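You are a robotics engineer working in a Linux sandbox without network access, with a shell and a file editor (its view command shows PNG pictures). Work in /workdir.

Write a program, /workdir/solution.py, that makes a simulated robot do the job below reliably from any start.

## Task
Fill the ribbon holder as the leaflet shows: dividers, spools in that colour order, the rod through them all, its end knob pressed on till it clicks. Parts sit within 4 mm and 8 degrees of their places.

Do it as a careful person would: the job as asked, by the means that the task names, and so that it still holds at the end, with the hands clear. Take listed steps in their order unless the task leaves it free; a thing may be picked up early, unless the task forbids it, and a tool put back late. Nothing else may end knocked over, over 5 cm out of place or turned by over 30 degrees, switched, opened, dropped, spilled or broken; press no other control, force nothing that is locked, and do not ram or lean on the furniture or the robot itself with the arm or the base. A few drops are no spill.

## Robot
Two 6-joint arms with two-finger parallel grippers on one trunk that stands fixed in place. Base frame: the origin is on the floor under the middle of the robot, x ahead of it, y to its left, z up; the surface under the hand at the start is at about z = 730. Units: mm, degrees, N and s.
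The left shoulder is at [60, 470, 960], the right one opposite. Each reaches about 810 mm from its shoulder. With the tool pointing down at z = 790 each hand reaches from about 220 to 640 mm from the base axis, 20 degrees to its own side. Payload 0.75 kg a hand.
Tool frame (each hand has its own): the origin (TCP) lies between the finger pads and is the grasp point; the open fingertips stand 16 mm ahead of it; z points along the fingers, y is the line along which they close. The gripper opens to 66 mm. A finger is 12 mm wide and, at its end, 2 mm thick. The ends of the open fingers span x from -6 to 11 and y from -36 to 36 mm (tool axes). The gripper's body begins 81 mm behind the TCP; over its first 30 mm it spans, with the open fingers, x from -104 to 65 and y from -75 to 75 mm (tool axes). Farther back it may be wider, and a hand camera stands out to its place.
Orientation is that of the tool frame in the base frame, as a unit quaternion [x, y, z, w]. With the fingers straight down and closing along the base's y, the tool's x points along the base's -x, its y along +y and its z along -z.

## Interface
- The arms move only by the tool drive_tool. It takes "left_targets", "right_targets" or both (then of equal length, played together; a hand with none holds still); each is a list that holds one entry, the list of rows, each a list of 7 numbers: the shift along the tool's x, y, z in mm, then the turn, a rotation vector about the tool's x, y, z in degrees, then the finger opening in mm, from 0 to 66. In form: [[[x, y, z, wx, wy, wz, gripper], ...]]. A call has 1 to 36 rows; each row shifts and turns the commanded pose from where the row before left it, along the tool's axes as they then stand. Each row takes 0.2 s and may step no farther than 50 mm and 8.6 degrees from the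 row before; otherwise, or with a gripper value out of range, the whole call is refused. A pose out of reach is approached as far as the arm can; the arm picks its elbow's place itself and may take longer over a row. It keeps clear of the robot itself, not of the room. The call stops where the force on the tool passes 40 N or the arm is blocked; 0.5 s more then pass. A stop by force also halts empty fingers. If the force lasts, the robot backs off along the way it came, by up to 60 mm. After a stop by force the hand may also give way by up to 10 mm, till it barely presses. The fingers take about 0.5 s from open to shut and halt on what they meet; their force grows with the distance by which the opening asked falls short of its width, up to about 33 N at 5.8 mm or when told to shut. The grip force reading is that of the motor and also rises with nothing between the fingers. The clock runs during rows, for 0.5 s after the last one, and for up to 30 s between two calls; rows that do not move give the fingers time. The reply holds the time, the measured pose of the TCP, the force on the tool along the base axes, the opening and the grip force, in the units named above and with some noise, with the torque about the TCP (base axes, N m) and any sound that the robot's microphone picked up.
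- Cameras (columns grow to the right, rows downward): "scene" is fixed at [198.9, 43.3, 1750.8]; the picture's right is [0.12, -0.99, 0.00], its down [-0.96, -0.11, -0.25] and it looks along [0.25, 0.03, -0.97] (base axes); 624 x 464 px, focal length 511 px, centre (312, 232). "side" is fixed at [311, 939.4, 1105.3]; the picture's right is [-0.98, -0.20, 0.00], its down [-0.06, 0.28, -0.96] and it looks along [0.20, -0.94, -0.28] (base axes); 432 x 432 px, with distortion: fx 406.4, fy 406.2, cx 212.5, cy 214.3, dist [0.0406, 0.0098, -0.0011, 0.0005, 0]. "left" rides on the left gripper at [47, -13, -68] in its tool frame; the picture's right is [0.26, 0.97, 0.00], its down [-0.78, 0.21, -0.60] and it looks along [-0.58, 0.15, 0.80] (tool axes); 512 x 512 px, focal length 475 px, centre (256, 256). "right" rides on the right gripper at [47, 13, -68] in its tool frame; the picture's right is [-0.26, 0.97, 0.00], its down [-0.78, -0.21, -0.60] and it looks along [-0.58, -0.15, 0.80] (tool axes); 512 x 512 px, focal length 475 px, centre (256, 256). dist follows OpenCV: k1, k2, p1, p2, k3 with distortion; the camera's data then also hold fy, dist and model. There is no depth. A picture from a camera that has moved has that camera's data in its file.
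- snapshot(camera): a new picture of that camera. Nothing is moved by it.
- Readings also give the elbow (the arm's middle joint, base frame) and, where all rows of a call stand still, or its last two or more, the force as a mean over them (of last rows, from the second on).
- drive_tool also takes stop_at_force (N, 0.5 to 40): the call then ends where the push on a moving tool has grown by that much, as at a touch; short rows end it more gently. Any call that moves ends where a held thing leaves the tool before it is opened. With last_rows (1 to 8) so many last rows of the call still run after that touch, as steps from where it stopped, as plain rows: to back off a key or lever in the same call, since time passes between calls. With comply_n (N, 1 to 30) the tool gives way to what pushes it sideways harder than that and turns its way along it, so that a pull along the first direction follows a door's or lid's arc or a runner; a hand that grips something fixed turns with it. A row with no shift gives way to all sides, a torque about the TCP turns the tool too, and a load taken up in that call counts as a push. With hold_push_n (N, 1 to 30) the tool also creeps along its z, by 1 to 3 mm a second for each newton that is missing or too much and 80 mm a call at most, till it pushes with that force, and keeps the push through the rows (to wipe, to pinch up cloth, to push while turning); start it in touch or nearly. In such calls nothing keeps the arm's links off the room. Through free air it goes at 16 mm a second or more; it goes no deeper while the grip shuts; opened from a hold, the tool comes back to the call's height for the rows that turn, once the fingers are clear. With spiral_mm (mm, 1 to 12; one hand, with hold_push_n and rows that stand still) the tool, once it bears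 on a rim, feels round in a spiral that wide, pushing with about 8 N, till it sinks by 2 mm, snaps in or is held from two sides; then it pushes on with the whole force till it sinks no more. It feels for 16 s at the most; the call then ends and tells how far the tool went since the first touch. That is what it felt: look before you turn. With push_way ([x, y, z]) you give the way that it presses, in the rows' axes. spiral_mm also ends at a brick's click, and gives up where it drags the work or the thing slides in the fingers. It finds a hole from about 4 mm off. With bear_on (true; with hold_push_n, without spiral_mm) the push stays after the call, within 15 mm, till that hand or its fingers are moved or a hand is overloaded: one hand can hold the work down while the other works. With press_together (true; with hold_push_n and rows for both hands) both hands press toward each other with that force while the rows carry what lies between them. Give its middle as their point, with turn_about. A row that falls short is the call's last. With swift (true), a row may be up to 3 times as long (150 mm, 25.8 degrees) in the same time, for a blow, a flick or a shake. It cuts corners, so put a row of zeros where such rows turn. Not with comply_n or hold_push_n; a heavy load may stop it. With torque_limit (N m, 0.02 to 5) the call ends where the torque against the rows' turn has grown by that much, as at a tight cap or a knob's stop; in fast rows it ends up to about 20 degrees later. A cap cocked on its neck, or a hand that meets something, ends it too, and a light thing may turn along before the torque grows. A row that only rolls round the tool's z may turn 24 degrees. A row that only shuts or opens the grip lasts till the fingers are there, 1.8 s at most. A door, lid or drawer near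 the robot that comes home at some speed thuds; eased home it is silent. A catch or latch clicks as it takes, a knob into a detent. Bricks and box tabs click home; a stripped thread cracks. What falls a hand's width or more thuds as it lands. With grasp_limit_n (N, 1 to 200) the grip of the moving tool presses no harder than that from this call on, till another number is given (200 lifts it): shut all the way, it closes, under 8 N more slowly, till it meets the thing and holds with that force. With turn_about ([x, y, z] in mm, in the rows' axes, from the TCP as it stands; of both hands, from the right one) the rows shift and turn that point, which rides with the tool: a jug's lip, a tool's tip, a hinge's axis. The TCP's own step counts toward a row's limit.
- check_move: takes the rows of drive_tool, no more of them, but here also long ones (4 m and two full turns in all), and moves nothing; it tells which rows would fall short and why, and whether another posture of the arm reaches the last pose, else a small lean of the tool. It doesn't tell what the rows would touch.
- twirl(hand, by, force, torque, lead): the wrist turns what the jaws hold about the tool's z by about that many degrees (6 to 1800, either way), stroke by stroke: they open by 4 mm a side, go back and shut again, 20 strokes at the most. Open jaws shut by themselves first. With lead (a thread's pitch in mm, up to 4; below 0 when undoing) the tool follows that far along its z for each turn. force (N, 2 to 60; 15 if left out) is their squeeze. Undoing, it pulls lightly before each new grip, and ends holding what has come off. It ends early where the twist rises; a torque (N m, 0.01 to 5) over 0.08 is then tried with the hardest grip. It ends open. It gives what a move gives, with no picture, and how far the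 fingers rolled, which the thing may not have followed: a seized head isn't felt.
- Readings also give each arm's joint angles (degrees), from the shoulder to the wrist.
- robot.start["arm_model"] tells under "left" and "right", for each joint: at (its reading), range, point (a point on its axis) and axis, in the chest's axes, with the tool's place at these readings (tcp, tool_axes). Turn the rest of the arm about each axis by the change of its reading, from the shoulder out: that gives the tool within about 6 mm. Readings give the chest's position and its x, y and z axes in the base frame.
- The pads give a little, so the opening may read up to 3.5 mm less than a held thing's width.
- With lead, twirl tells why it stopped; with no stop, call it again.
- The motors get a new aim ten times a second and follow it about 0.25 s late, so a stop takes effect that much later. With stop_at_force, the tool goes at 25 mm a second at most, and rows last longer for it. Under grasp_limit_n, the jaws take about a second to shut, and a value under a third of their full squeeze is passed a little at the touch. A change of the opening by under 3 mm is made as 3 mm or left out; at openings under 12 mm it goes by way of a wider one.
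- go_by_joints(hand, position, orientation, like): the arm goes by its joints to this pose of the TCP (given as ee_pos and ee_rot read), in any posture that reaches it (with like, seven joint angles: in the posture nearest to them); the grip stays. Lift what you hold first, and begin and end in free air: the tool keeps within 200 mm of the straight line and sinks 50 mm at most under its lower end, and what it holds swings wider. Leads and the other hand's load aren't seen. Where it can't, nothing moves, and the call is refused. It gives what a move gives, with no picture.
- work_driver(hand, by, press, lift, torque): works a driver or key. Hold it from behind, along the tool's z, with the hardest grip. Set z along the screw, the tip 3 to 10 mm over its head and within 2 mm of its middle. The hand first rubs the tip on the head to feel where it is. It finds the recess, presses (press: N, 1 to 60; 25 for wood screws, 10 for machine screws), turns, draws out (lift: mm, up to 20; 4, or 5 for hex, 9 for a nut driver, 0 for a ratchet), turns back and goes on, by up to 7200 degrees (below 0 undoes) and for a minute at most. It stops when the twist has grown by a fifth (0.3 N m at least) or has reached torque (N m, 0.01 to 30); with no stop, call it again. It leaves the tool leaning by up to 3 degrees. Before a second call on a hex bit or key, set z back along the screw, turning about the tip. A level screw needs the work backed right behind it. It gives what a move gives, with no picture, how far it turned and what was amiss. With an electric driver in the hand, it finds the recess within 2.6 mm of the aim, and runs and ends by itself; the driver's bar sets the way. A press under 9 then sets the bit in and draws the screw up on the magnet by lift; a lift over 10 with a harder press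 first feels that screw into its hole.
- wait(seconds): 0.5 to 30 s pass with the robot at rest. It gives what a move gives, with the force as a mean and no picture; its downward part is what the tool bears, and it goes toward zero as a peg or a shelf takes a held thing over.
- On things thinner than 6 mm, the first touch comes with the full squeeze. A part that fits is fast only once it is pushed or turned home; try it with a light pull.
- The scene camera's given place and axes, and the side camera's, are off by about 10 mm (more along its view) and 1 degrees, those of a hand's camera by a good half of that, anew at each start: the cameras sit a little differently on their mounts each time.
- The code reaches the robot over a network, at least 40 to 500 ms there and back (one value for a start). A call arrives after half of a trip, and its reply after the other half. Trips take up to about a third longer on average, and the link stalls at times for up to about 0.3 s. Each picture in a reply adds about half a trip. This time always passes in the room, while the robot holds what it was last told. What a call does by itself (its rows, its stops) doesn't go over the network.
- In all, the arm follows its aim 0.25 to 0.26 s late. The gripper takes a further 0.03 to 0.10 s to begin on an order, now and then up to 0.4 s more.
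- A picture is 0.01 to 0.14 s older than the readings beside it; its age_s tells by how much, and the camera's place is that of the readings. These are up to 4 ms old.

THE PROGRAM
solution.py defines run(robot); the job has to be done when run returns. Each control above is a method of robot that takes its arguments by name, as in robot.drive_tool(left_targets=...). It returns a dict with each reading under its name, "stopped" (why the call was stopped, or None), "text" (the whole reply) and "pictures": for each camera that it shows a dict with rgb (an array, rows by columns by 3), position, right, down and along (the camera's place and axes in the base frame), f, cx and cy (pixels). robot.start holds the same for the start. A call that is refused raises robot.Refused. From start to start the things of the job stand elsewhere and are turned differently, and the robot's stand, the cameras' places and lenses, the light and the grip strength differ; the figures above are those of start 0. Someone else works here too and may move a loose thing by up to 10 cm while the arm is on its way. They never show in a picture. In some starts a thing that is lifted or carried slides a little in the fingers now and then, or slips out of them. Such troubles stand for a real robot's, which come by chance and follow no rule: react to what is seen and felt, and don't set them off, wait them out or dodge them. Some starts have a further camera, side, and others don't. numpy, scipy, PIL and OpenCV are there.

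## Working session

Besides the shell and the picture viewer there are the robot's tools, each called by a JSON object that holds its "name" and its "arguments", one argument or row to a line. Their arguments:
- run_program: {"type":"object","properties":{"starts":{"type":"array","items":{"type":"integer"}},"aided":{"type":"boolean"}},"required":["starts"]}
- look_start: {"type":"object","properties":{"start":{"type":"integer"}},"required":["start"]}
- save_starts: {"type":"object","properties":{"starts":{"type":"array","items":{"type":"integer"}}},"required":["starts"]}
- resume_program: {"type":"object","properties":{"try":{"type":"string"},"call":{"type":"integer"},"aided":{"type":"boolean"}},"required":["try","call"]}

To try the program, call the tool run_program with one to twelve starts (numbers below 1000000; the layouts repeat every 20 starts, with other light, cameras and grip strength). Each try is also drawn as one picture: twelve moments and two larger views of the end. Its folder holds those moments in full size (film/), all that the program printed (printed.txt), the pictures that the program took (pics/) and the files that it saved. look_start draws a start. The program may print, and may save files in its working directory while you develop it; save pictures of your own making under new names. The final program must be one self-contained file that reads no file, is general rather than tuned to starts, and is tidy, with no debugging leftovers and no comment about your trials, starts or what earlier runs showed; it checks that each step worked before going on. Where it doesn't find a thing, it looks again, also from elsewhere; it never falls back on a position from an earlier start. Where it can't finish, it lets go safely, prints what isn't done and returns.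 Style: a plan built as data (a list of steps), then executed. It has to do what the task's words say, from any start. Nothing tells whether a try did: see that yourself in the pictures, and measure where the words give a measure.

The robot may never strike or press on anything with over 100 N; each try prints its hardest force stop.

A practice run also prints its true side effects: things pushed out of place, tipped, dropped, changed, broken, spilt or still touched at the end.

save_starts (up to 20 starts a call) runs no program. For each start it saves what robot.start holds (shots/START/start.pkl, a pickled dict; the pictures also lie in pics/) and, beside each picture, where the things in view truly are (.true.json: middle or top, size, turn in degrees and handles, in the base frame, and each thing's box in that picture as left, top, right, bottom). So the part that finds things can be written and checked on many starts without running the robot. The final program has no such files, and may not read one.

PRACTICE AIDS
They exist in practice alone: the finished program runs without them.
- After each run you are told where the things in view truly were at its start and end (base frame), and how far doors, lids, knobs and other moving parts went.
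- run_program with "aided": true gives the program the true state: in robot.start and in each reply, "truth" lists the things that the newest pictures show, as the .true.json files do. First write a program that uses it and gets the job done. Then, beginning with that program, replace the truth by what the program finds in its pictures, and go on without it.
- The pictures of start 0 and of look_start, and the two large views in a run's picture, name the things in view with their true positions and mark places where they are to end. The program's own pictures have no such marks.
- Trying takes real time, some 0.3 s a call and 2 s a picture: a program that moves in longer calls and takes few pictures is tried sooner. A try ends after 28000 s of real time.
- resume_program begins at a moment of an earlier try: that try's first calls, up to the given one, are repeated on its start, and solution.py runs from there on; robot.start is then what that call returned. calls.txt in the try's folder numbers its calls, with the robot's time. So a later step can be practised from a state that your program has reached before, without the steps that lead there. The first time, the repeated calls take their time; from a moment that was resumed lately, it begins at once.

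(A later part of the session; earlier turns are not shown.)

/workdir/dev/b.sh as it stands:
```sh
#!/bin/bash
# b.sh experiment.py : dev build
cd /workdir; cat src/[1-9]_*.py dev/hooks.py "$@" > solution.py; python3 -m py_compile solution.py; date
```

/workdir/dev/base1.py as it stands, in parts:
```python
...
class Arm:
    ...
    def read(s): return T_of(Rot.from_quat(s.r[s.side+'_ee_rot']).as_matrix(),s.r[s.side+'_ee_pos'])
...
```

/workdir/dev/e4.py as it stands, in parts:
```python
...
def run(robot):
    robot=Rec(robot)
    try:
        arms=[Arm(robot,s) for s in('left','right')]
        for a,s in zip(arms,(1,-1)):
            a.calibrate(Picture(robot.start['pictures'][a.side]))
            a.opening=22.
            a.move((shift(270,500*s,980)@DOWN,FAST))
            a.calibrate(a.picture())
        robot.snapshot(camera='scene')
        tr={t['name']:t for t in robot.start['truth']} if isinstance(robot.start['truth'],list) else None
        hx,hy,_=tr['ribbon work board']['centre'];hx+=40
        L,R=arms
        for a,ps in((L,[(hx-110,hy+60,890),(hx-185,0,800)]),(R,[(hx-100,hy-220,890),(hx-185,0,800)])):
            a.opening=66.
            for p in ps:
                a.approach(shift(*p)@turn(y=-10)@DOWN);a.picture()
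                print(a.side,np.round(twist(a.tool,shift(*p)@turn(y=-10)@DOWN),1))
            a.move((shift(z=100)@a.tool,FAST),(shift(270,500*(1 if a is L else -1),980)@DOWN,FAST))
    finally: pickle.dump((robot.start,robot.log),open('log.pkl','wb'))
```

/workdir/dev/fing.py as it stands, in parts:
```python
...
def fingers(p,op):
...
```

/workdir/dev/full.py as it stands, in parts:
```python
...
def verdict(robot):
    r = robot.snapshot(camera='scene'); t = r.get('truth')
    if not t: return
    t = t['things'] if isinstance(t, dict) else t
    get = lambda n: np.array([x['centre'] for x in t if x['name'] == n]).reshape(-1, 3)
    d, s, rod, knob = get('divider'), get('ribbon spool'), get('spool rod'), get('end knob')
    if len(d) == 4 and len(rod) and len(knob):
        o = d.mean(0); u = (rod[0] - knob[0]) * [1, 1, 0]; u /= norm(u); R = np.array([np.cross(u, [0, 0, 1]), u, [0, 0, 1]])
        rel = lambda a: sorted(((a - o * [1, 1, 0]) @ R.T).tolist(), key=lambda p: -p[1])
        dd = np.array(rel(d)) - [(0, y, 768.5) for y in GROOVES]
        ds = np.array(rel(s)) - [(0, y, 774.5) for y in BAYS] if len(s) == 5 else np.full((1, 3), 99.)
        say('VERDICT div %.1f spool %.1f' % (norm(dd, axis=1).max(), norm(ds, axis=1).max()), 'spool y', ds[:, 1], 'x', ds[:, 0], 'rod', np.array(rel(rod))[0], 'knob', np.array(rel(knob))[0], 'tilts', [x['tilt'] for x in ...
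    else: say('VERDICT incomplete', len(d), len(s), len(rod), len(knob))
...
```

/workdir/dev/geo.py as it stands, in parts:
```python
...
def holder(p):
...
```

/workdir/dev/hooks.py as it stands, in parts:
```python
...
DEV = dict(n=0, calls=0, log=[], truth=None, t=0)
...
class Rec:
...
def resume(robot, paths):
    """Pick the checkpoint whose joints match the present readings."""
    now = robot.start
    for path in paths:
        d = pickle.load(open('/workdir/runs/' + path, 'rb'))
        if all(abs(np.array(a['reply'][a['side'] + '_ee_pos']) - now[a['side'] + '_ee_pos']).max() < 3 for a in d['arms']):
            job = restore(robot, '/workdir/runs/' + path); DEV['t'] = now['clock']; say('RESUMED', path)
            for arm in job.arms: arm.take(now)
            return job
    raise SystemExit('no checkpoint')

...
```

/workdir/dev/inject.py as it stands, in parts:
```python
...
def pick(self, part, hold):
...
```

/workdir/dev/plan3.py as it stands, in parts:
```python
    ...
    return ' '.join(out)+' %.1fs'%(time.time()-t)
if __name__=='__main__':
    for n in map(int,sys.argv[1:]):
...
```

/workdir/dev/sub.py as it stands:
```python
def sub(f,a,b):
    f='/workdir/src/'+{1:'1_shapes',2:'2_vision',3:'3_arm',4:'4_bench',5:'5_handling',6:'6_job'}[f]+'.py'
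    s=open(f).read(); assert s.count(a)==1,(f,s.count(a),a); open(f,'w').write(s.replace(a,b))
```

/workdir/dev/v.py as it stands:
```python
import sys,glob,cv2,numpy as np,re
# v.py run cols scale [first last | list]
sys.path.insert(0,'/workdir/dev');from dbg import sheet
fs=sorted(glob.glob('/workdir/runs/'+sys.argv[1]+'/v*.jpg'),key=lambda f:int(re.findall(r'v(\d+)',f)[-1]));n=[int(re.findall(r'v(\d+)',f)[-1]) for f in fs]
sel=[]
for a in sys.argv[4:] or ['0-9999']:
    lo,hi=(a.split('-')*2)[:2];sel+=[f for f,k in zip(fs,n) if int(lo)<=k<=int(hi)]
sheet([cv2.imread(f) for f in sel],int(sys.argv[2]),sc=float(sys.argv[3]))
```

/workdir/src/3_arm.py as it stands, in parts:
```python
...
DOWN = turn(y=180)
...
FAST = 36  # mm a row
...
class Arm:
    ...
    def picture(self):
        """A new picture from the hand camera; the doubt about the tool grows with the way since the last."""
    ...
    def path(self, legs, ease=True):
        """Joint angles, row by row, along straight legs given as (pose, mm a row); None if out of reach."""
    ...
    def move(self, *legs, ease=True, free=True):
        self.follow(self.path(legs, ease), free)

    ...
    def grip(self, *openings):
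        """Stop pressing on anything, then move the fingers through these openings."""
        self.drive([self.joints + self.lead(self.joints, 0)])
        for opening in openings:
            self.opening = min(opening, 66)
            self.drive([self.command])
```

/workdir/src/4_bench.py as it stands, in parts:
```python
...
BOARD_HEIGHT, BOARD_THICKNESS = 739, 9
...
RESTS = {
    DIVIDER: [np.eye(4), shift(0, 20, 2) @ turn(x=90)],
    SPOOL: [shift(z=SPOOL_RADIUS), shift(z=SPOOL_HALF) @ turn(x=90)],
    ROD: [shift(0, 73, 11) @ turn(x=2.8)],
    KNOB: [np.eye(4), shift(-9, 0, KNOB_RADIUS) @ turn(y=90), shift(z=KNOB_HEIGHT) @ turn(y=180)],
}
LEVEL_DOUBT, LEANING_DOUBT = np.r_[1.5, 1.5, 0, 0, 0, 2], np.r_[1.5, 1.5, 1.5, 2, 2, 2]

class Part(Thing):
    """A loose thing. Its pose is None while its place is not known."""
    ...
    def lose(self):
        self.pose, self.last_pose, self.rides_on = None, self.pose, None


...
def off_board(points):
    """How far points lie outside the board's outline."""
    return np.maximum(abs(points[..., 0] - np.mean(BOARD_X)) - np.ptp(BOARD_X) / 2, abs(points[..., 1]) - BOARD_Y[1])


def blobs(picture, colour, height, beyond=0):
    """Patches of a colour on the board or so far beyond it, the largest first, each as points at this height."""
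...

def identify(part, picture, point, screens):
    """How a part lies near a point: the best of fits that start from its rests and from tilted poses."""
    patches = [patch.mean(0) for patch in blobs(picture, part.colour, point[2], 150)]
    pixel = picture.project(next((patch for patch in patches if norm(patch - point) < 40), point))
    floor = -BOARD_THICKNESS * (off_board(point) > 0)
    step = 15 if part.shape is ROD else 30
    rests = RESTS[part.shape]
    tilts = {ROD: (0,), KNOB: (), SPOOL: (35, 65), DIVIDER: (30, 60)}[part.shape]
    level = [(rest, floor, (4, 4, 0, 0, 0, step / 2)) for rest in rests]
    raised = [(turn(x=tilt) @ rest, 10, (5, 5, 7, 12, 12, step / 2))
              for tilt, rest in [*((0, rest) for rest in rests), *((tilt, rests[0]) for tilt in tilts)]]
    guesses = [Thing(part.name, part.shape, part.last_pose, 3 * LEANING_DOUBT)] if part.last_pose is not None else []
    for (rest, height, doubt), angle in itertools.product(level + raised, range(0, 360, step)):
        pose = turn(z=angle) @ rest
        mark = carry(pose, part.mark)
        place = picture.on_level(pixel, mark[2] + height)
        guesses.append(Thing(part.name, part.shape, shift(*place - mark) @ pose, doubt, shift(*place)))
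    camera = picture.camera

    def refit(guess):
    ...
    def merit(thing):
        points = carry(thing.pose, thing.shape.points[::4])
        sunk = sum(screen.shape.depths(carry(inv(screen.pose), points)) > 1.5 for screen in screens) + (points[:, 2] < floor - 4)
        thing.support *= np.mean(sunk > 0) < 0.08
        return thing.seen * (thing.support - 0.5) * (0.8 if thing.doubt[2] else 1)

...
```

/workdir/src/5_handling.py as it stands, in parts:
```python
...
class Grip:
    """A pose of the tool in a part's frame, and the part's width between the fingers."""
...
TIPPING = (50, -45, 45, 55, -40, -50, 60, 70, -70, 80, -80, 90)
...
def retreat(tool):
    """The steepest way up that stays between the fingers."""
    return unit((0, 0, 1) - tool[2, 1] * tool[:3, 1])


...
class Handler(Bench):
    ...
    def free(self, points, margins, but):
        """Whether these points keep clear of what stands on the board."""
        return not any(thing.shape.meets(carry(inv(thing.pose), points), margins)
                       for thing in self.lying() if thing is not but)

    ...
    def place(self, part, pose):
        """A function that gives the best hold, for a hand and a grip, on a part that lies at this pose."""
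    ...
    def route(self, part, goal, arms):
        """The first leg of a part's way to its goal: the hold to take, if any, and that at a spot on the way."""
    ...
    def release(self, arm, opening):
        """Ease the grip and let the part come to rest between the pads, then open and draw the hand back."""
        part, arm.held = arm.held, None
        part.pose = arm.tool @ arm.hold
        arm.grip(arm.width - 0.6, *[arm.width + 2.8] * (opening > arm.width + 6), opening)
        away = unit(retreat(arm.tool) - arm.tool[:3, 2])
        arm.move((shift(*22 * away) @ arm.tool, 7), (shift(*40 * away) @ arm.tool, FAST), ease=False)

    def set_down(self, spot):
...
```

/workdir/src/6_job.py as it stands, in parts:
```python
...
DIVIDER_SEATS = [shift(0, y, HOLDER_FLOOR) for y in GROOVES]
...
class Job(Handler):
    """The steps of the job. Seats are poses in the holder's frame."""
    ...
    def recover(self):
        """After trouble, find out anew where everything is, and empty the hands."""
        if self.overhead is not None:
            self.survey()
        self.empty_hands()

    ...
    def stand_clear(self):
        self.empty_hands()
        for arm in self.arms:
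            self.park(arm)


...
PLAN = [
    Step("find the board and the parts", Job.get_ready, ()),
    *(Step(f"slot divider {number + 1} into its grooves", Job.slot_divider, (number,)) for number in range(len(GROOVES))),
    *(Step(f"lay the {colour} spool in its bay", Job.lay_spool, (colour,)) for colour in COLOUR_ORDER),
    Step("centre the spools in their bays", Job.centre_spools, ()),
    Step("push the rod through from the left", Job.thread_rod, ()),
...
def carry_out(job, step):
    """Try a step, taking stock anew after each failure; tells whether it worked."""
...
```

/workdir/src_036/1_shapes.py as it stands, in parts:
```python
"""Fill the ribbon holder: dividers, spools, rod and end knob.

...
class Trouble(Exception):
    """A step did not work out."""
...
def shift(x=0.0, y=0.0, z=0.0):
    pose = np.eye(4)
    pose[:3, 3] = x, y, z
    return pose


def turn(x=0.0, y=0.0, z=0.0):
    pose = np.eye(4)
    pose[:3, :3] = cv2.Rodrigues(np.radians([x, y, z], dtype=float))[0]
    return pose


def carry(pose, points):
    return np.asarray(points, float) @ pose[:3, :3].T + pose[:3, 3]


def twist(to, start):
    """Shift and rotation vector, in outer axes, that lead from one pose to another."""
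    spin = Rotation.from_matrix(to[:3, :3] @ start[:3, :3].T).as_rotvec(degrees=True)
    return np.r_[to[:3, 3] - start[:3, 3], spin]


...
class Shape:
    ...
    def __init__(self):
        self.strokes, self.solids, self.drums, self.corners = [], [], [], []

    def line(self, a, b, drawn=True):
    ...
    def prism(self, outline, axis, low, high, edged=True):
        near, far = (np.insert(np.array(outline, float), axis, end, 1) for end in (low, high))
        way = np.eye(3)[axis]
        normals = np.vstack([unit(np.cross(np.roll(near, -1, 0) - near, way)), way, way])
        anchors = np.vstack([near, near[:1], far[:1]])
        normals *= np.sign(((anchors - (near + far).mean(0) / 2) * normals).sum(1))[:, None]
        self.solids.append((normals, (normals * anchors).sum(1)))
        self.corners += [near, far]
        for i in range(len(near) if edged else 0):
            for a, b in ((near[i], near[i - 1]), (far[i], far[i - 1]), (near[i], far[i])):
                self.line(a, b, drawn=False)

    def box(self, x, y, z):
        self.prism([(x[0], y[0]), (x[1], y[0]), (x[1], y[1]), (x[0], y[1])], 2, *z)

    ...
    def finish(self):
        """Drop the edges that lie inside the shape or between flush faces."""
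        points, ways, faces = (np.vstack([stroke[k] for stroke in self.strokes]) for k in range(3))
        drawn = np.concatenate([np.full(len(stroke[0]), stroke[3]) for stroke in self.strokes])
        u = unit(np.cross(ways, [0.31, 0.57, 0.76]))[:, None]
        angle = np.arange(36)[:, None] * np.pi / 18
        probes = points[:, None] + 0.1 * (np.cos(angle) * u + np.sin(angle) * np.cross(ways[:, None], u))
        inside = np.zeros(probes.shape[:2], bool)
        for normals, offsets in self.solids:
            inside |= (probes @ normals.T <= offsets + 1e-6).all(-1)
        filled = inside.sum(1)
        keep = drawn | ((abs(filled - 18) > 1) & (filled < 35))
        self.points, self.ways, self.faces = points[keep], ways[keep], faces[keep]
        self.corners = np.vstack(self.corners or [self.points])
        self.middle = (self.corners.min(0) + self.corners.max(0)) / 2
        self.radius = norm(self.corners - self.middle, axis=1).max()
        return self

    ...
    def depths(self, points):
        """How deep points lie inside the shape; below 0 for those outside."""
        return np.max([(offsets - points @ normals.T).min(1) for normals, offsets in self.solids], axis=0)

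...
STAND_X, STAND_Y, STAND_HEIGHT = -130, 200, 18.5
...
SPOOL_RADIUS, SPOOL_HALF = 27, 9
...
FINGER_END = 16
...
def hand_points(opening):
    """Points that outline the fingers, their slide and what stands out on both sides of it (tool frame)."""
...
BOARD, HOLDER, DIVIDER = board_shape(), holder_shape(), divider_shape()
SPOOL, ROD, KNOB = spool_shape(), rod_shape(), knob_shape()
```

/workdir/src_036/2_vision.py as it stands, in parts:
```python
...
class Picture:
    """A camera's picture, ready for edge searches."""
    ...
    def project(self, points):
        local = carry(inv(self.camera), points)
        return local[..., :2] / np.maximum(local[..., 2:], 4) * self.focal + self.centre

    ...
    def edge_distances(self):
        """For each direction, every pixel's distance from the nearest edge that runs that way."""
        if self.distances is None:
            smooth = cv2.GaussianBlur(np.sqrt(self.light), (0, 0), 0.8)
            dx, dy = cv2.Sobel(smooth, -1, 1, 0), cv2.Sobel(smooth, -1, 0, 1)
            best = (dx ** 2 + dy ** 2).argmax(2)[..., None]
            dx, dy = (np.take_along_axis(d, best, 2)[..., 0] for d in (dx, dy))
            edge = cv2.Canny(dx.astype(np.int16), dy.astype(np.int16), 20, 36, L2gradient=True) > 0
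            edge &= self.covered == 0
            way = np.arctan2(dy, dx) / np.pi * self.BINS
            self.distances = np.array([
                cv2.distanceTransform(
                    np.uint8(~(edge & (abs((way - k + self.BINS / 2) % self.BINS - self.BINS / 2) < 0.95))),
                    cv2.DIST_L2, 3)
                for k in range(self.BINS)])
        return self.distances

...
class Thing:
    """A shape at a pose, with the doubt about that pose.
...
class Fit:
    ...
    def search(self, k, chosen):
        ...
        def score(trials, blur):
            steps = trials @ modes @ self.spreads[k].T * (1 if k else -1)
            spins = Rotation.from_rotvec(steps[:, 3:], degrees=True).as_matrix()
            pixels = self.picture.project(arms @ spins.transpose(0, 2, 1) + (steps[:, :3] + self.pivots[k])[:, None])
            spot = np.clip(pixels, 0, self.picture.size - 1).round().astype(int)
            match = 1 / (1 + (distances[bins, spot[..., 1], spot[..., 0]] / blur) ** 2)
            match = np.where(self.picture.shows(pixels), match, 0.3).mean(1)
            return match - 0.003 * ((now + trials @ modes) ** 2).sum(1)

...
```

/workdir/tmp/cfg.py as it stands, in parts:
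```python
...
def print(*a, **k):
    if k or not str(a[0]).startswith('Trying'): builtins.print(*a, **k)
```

```bash
cd /workdir; cat dev/common.py | head -30; cat > dev/idtest.py <<'E'
# idtest.py glob... : identify offline against the truth
import sys,glob,pickle,time,re,os
os.environ['OMP_NUM_THREADS']=os.environ['OPENBLAS_NUM_THREADS']='1'
src=''.join(open(f).read() for f in sorted(glob.glob('/workdir/src/[1-9]_*.py')))
exec(src); cv2.setNumThreads(1)
def say(*a): pass
np.set_printoptions(suppress=True,precision=1,linewidth=200)
SH=lambda n: BOARD if n=='board' else HOLDER if n=='holder' else DIVIDER if 'divider' in n else SPOOL if 'spool' in n else ROD if n=='rod' else KNOB
KIND={DIVIDER:'divider',SPOOL:'ribbon spool',ROD:'spool rod',KNOB:'end knob'}
def load(f):
    d=pickle.load(open(f,'rb')); p=Picture(d['shot']); p.camera=d['camera']
    p.covered=np.unpackbits(d['covered']).reshape(p.covered.shape)
    sh=SH(d['name']); part=Part(d['name'],sh,{DIVIDER:'brown',ROD:'black',KNOB:'teal'}.get(sh,d['name'].split()[0])); part.last_pose=d['last']
    return d,p,part,[Thing(n,SH(n),q) for n,q in d['screens']]
def truths(d,f,sh):
    t=d['truth']; t=t['things'] if isinstance(t,dict) else t
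    if not t: return None
    b=[x for x in t if x['name']=='ribbon work board']
    if not b: return None
    B=shift(*b[0]['centre'][:2],739)@turn(z=(b[0]['yaw']+90+90)%180-90)@shift(x=40)
    return [(carry(inv(B),x['centre']),x['tilt']) for x in t if x['name']==KIND[sh]]
def one(f):
    d,p,part,screens=load(f); t0=time.time()
    found=identify(part,p,d['point'],screens); dt=time.time()-t0
    tr=truths(d,f,part.shape)
    mid=carry(found.pose,part.shape.middle)
    if not tr: near=err=np.full(3,999.); tilt=-1
    else:
        c,tilt=min(tr,key=lambda e:norm(e[0]-mid)); err=mid-c; near=min((e[0]-d['point'] for e in tr),key=norm)
    return f,part.name,found.seen,found.support,found.doubt[2],err,norm(near[:2]),tilt,dt
if __name__=='__main__':
    from multiprocessing import Pool
    fs=[f for a in sys.argv[1:] for f in sorted(glob.glob('/workdir/runs/'+a))]
    fs=[f for f in fs if not('040_start5' in f and int(re.findall(r'id(\d+)',f)[0])>545)]
    res=Pool(2).map(one,fs,1); pickle.dump(res,open('/workdir/tmp/idres.pkl','wb'))
    n=dict(good=0,false=0,miss=0,none=0)
    for f,name,seen,sup,dz,err,near,tilt,dt in res:
        ok=seen>25 and sup>0.7
        k='good' if ok and norm(err)<4.5 else 'false' if ok else 'miss' if near<25 else 'none'
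        n[k]+=1
        if k in('false','miss'): print(k,f[14:-4].replace('_start','s'),name,seen,'%.2f'%sup,int(dz>0),err,'near %.0f'%near,tilt)
    print(n,'mean time %.1f'%np.mean([r[-1] for r in res]))
E
time python3 dev/idtest.py '03*/id*.pkl' '040*/id*.pkl' 2>&1 | grep -v Warn > tmp/id0.txt; tail -1 tmp/id0.txt; awk '{print $1,substr($2,1,5),$3,$4}' tmp/id0.txt | sort | uniq -c
```

```text
def gripping(part, lean):
    if part.shape is DIVIDER:
        return shift(-14, 0, 27) @ turn(y=-lean) @ DOWN @ shift(z=-FINGER_END)
    return turn(y=-lean) @ shift(z=SPOOL_RADIUS - 10) @ DOWN @ shift(z=-FINGER_END)

def upright(pose):
    return shift(*pose[:3, 3]) @ turn(z=heading(pose))

def pick(bench, arm, part, lean):
    grip = gripping(part, lean)
    arm.opening = part.width + 32
    arm.travel(shift(z=32) @ upright(part.pose) @ grip)
    bench.look(arm, part, np.array(part.doubt) * 2)
    say('part', P(part.pose))
    arm.move((upright(part.pose) @ grip, 12))
    bench.look(arm, part)
    say('part', P(part.pose), 'miss', twist(arm.tool, upright(part.pose) @ grip))
    arm.grip(0)
    hold = inv(arm.tool) @ part.pose
    hold = shift(hold[0, 3], 0, hold[2, 3]) @ turn(y=np.degrees(np.arctan2(hold[0, 2], hold[2, 2])))
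    arm.held, arm.hold = part, hold
    say('gap', arm.gap, arm.reply[arm.side + '_grip_force'])
    arm.move((shift(z=20) @ arm.tool, 7), (shift(z=60) @ arm.tool, FAST), ease=False)

def release(bench, arm, opening):
    part = arm.held
    part.pose = arm.tool @ arm.hold
    arm.grip(opening)
    arm.held = None
{'good': 43, 'false': 68, 'miss': 34, 'none': 55} mean time 4.9
      4 false 040s0 divider 3
      5 false 040s0 divider 4
      9 false 040s1 divider 2
      6 false 040s1 divider 3
      7 false 040s1 divider 4
      1 false 040s1 green spool
      1 false 040s1 knob 51
      7 false 040s1 orange spool
      6 false 040s1 purple spool
      1 false 040s1 red spool
      1 false 040s1 rod 94
      2 false 040s1 yellow spool
      1 false 040s3 divider 1
      6 false 040s6 purple spool
     11 false 040s6 yellow spool
     15 miss 040s0 divider 3
     17 miss 040s0 divider 4
      1 miss 040s4 divider 4
      1 miss 040s6 divider 2
      1 {'good': 43, 'false': 68,
real	8m9.055s
user	15m52.263s
sys	0m11.943s
```

```bash
cd /workdir; grep -E "040s(3|4|6)|^false 040s0" tmp/id0.txt | cut -c1-90; grep "miss 040s0" tmp/id0.txt | head -5;  grep "040s1" tmp/id0.txt | head -4
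```

```text
false 040s0/id224 divider 3 57 0.88 1 [-1.3 11.9 20.9] near 22 0
false 040s0/id256 divider 3 86 0.92 1 [-39.2 -80.3  60.8] near 122 109
false 040s0/id287 divider 3 61 0.85 1 [-1.1  8.5 20.2] near 21 0
false 040s0/id323 divider 3 75 0.84 1 [-41.1  11.3  20.1] near 37 0
false 040s0/id388 divider 4 86 0.92 1 [-38.8 -84.1  60. ] near 124 109
false 040s0/id418 divider 4 62 0.86 1 [ 2.3  9.8 19.8] near 24 0
false 040s0/id450 divider 4 71 0.85 1 [-37.    9.6  18.7] near 36 0
false 040s0/id481 divider 4 85 0.92 1 [-39.1 -87.7  60.6] near 122 109
false 040s0/id514 divider 4 59 0.88 1 [ 3.9 15.4 16. ] near 24 0
false 040s3/id038 divider 1 115 0.79 1 [-1.5  0.3 11.1] near 2 0
miss 040s4/id292 divider 4 78 0.68 0 [ 0.8 -0.4  0.3] near 6 0
miss 040s6/id122 divider 2 102 0.68 1 [-0.5 -0.2  1.2] near 3 90
false 040s6/id296 yellow spool 295 0.96 0 [ 5.1  0.  -7. ] near 30 0
false 040s6/id299 purple spool 303 0.90 0 [ 2.6  5.9 -7. ] near 4 0
false 040s6/id312 yellow spool 314 0.98 0 [ 5.2  0.4 -7. ] near 5 0
false 040s6/id329 yellow spool 305 0.98 0 [ 4.  -3.4 -7. ] near 5 0
false 040s6/id345 yellow spool 280 0.92 0 [ 2.6  4.9 -7. ] near 5 0
false 040s6/id357 yellow spool 314 0.98 0 [ 5.2  0.5 -7. ] near 6 0
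false 040s6/id386 yellow spool 304 0.99 0 [ 3.9 -3.4 -7. ] near 5 0
false 040s6/id433 yellow spool 312 0.98 0 [ 4.  -3.6 -7. ] near 5 0
false 040s6/id436 purple spool 311 0.97 0 [ 5.2  1.3 -7. ] near 3 0
false 040s6/id452 yellow spool 312 0.97 0 [ 4.  -3.6 -7. ] near 5 0
false 040s6/id455 purple spool 314 0.97 0 [ 5.1  1.3 -7. ] near 3 0
false 040s6/id471 yellow spool 312 0.98 0 [ 4.1 -3.6 -7. ] near 5 0
false 040s6/id474 purple spool 304 0.96 0 [ 5.1  1.3 -7. ] near 3 0
false 040s6/id490 yellow spool 312 0.99 0 [ 4.  -3.6 -7. ] near 5 0
false 040s6/id493 purple spool 314 0.98 0 [ 5.2  1.3 -7. ] near 3 0
false 040s6/id509 yellow spool 312 0.97 0 [ 4.  -3.6 -7. ] near 5 0
false 040s6/id512 purple spool 314 0.96 0 [ 5.1  1.3 -7. ] near 4 0
miss 040s0/id205 divider 3 119 0.59 0 [-1.5 -0.3  3. ] near 14 109
miss 040s0/id207 divider 3 132 0.60 0 [-0.6  0.1  3. ] near 14 109
miss 040s0/id221 divider 3 70 0.66 1 [-2.2 20.7  6.1] near 22 0
miss 040s0/id237 divider 3 126 0.61 0 [-1.4  1.8  3. ] near 14 109
miss 040s0/id240 divider 3 132 0.61 0 [-0.6 -0.   3. ] near 14 109
false 040s1/id110 divider 2 120 0.86 1 [-36.6  36.   -1. ] near 52 96
false 040s1/id115 divider 4 125 0.74 1 [-218.3   17.4   20.3] near 187 0
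false 040s1/id117 divider 4 116 0.71 1 [-214.3   18.4   14.2] near 187 0
false 040s1/id123 red spool 222 0.94 0 [-37.8 -11.1   1. ] near 33 90
```

```bash
cd /workdir; cp -r src src_040; python3 - <<'E'
import sys; sys.path.insert(0,'dev')
from sub import sub
sub(1,"""        self.strokes, self.solids, self.drums, self.corners = [], [], [], []
""","""        self.strokes, self.solids, self.drums, self.corners, self.skin = [], [], [], [], []
""")
sub(1,"""        self.corners += [near, far]
""","""        self.corners += [near, far]
        self.skin += list(np.linspace(near, far, int((high - low) / 4) + 2))
""")
sub(1,"""        self.corners = np.vstack(self.corners or [self.points])
""","""        self.corners = np.vstack(self.corners or [self.points])
        self.skin = np.vstack([*self.skin, self.points[::3]])
""")
sub(2,"""            spot = np.clip(pixels, 0, self.picture.size - 1).round().astype(int)
            match = 1 / (1 + (distances[bins, spot[..., 1], spot[..., 0]] / blur) ** 2)
""","""            spot = np.clip(pixels, 0, self.picture.size - 1).round().astype(int)
            match = 1 / (1 + (distances[bins, spot[..., 1], spot[..., 0]] / blur) ** 2)
""")
sub(2,"""                    cv2.DIST_L2, 3)
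                for k in range(self.BINS)])
""","""                    cv2.DIST_L2, 3)
                for k in range(self.BINS)]).clip(0, self.size.max())
""")
sub(4,'''def identify(part, picture, point, screens):
    """How a part lies near a point: the best of fits that start from its rests and from tilted poses."""
    patches = [patch.mean(0) for patch in blobs(picture, part.colour, point[2], 150)]
    pixel = picture.project(next((patch for patch in patches if norm(patch - point) < 40), point))
    floor = -BOARD_THICKNESS * (off_board(point) > 0)
    step = 15 if part.shape is ROD else 30
    rests = RESTS[part.shape]
    tilts = {ROD: (0,), KNOB: (), SPOOL: (35, 65), DIVIDER: (30, 60)}[part.shape]
    level = [(rest, floor, (4, 4, 0, 0, 0, step / 2)) for rest in rests]
    raised = [(turn(x=tilt) @ rest, 10, (5, 5, 7, 12, 12, step / 2))
              for tilt, rest in [*((0, rest) for rest in rests), *((tilt, rests[0]) for tilt in tilts)]]
''','''def ground(points):
    """The height of the board or, beside it, of the table."""
    return -BOARD_THICKNESS * (off_board(points) > 0)


def sunk(shape, pose, things):
    """The share of a shape's skin that lies in the ground or in other things."""
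    points = carry(pose, shape.skin)
    inside = [thing.shape.depths(carry(inv(thing.pose), points)) > 1 for thing in things]
    return np.any([points[:, 2] < ground(points), *inside], axis=0).mean()


def identify(part, picture, point, screens):
    """How a part lies near a point: the best of fits that start from its rests and from tilted poses."""
    patches = [patch.mean(0) for patch in blobs(picture, part.colour, point[2], 150)]
    pixel = picture.project(next((patch for patch in patches if norm(patch - point) < 40), point))
    step = 15 if part.shape is ROD else 30
    level = [(rest, ground(point), (4, 4, 0, 0, 0, step / 2)) for rest in RESTS[part.shape]]
    raised = [(rest, 10, (5, 5, 7, 12, 12, step / 2)) for rest in RESTS[part.shape] + TILTS[part.shape]]
''')
sub(4,'''        points = carry(thing.pose, thing.shape.points[::4])
        sunk = sum(screen.shape.depths(carry(inv(screen.pose), points)) > 1.5 for screen in screens) + (points[:, 2] < floor - 4)
        thing.support *= np.mean(sunk > 0) < 0.08
''','''        raised, lowered = (sunk(thing.shape, shift(z=z) @ thing.pose, screens) for z in (3.5, -5))
        thing.support *= raised < 0.03 and lowered > raised
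''')
sub(4,'''LEVEL_DOUBT, LEANING''','''TILTS = {
    DIVIDER: [*(turn(x=tilt) for tilt in (30, 60, 110)), *(turn(y=tilt) @ turn(x=90) for tilt in (22, -22))],
    SPOOL: [turn(x=tilt) @ shift(z=SPOOL_RADIUS) for tilt in (35, 65)],
    ROD: [turn(x=-6) @ shift(0, 73, 11)],
    KNOB: [],
}
LEVEL_DOUBT, LEANING''')
E
sed -i "s/if not('040_start5' in f and/if '040_start1' not in f and not('040_start0' in f and int(re.findall(r'id(\\\\d+)',f)[0])>330) and not('040_start6' in f and int(re.findall(r'id(\\\\d+)',f)[0])>360) and not('040_start5' in f and/" dev/idtest.py; grep -n "040_start1" dev/idtest.py | cut -c1-200
time python3 dev/idtest.py '03*/id*.pkl' '040*/id*.pkl' 2>&1 > tmp/id1.txt; cat tmp/id1.txt | cut -c1-90
```

```text
34:    fs=[f for f in fs if '040_start1' not in f and not('040_start0' in f and int(re.findall(r'id(\d+)',f)[0])>330) and not('040_start6' in f and int(re.findall(r'id(\d+)',f)[0])>360) and not('040_s
miss 040s0/id221 divider 3 71 0.66 1 [-2.3 19.8  6.2] near 22 0
false 040s0/id224 divider 3 50 0.84 1 [ 2.3 19.  13.3] near 22 0
miss 040s0/id250 divider 3 59 0.56 1 [-7.9 31.4 22.5] near 18 0
miss 040s0/id252 divider 3 74 0.65 1 [ 0.5 18.7 13.7] near 18 0
false 040s0/id287 divider 3 62 0.76 1 [ 0.5  7.2 17. ] near 21 0
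miss 040s0/id313 divider 3 0 0.00 1 [-2.4  4.1  7. ] near 7 0
miss 040s0/id315 divider 3 89 0.41 1 [-1.7 29.  11.7] near 7 0
false 040s3/id435 rod 95 0.88 1 [ 1.1 -2.2 -4.7] near 81 90
miss 040s4/id292 divider 4 81 0.68 0 [ 0.8 -0.4  0.3] near 6 0
miss 040s6/id122 divider 2 102 0.67 1 [-0.9 -0.2  1.8] near 3 90
{'good': 51, 'false': 3, 'miss': 7, 'none': 29} mean time 6.0
real	4m35.842s
user	8m54.567s
sys	0m2.548s
```

```bash
cd /workdir; python3 dev/v.py 040_start0 3 0.8 221 224 287 313
```

```text
(no output)
```

View /workdir/tmp/a.png

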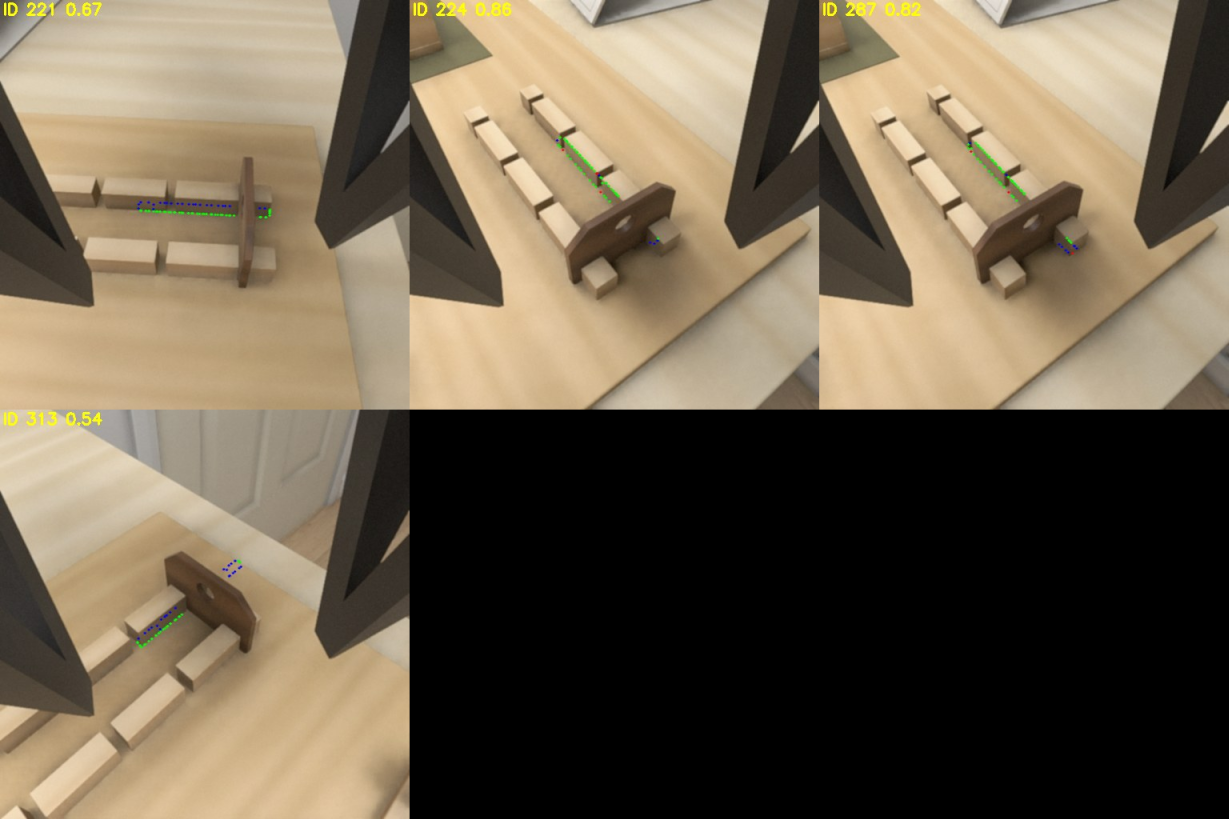

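```bash
cd /workdir; python3 - <<'E'
import pickle,cv2,numpy as np
d=pickle.load(open('runs/040_start3/id435.pkl','rb'))
im=d['shot']['rgb'][::-1,::-1,::-1]
cv2.imwrite('tmp/a.png',cv2.resize(im,None,fx=2,fy=2,interpolation=cv2.INTER_CUBIC))
E
```

```text
(no output)
```

View /workdir/tmp/a.png

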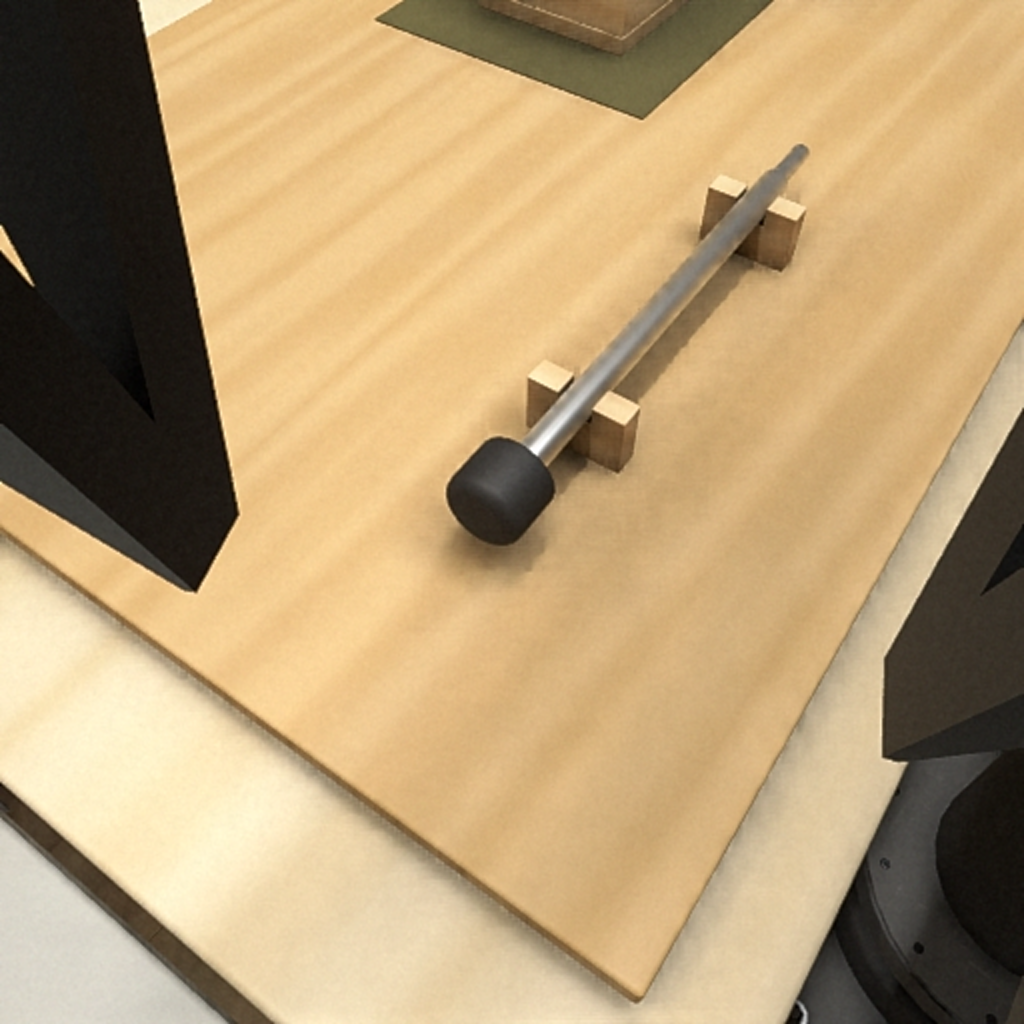

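```bash
cd /workdir; python3 - <<'E'
import sys; sys.path.insert(0,'dev')
from sub import sub
sub(1,"""            shape.box((STAND_X + side * 5.2, STAND_X + side * 15), (y - 4, y + 4), (0, 20))
""","""            shape.box((STAND_X + side * 5.2, STAND_X + side * 15), (y - 4, y + 4), (0, 20))
        shape.box((STAND_X - 5.2, STAND_X + 5.2), (STAND_Y + side * 46, STAND_Y + side * 54), (0, 13.7))
""")
sub(5,'''    """A pose of the tool in a part's frame, and the part's width between the fingers."""

    def __init__(self, tool, width):
        self.tool, self.width = tool, width


def pinch(point, width, lean, beyond):
    """The grip that closes along a pose's y axis, leans from its z axis and ends so far beyond its origin."""
    return Grip(point @ turn(y=-lean) @ DOWN @ shift(z=beyond - FINGER_END), width)


def skim(lean):
    """How far beyond a flat divider's middle the fingers may end, at this lean from the vertical."""
    return (1.7 - 5.05 * np.sin(np.radians(abs(lean)))) / np.cos(np.radians(lean))
''','''    """The tool's pose in a part's frame, the width between the fingers, and how far they feel down before closing."""

    def __init__(self, tool, width, sink=0):
        self.tool, self.width, self.sink = tool, width, sink


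def pinch(point, width, lean, beyond, sink=0):
    """The grip that closes along a pose's y axis, leans from its z axis and ends so far beyond its origin."""
    return Grip(point @ turn(y=-lean) @ DOWN @ shift(z=beyond - FINGER_END), width, sink)


def skim(point, width, lean, slant):
    """A grip on a flat divider's rim, with the fingertips on the ground at this slant from the vertical."""
    slant = np.radians(abs(slant))
    return pinch(point, width, lean, (1.7 - 5.05 * np.sin(slant)) / np.cos(slant), 3.5)
''')
sub(5,'''              *(pinch(shift(z=20.4) @ turn(x=90), 41, lean, skim(lean)) for lean in (0, 15, -15, 30, -30)),
              *(pinch(shift(z=17) @ turn(z=90), 62, lean, skim(90 - abs(lean))) for lean in (*TIPPING, 110, -110, 130, -130))],
''','''              *(skim(shift(z=20.4) @ turn(x=90), 41, lean, lean) for lean in (0, 15, -15, 30, -30)),
              *(skim(shift(z=17) @ turn(z=90), 62, lean, 90 - abs(lean)) for lean in (*TIPPING, 110, -110, 130, -130))],
''')
sub(5,'''            return 0
        for play, margin in ((28, 2), (12, 1.5), (6, 0.5)):
            opening = min(width + play, 66)
            hand = hand_points(opening)
            points, margins = carry(tool, hand), 0.07 * (FINGER_END - hand[:, 2])
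            above = points[:, 2] + BOARD_THICKNESS * (off_board(points) > margins) > margins - 0.5
            if above.all() and all(self.free(points + back * retreat(tool), margin + margins, part) for back in (0, 20)):
                return opening
        return 0
''','''            return 0
        fitting = 0
        for play, margin in ((0, 0), (6, 0.5), (12, 1.5), (28, 2)):
            opening = min(width + play, 66)
            hand = hand_points(opening)
            points, margins = carry(tool, hand), 0.07 * (FINGER_END - hand[:, 2])
            above = points[:, 2] + BOARD_THICKNESS * (off_board(points) > margins) > margins - 0.5
            if not (above.all() and all(self.free(points + back * retreat(tool), margin + margins, part) for back in (0, 20))):
                break
            fitting = opening if play else 0
        return fitting
''')
sub(5,'''        tool = arm.tool  #dev
        if norm(miss[:3]) < 5:
            arm.grip(0)
''','''        tool = arm.tool  #dev
        if norm(miss[:3]) < 5:
            if grip.sink:
                arm.move((shift(z=-grip.sink) @ target, 2), free=False)
                say('  sunk', twist(arm.tool, tool), arm.force)  #dev
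            arm.grip(0)
''')
sub(5,'''        arm.move((shift(*20 * retreat(arm.tool)) @ arm.tool, 7), (shift(*60 * retreat(arm.tool)) @ arm.tool, FAST), ease=False)
''','''        start, way = arm.tool, retreat(arm.tool)
        arm.move((shift(*20 * way) @ start, 7), ease=False, free=False)
        say('  lifted %.1f' % ((arm.tool - start)[:3, 3] @ way))  #dev
        if (arm.tool - start)[:3, 3] @ way < 8:
            arm.move((start, 7), free=False)
            self.release(arm, hold.opening)
            self.misses.append(start)
            part.lose()
            raise Trouble(f"the {part.name} is caught on something")
        arm.move((shift(*60 * way) @ start, FAST), ease=False)
''')
E
cat > dev/cycle.py <<'E'

def truth_tilt(robot):
    t = DEV['truth']; t = t['things'] if isinstance(t, dict) else t
    return [x['tilt'] for x in t if x['name'] == 'divider']
def run(robot):
    robot = Rec(robot)
    job = Job(robot)
    try:
        carry_out(job, PLAN[0])
        for k, part in enumerate(job.dividers):
            try:
                hold, spot = job.route(part, job.holder.pose @ DIVIDER_SEATS[k], job.arms)
                if spot is not None:
                    for n in range(CYCLES):
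                        job.pick(part, hold); job.set_down(spot); say('CYCLE ok')
                        hold = job.place(part, part.pose)(spot.arm, spot.grip)
                        if hold.arm is None: break
            except Trouble as e:
                say('CYCLE FAILED', e); job.recover()
            if not carry_out(job, PLAN[1 + k]): say('FAILED', k); break
        job.stand_clear()
    except Exception: say(traceback.format_exc()); print('CRASH', traceback.format_exc()[-300:])
CYCLES = 9
E
dev/b.sh dev/full.py dev/cycle.py
```

```text
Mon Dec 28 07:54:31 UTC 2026
```

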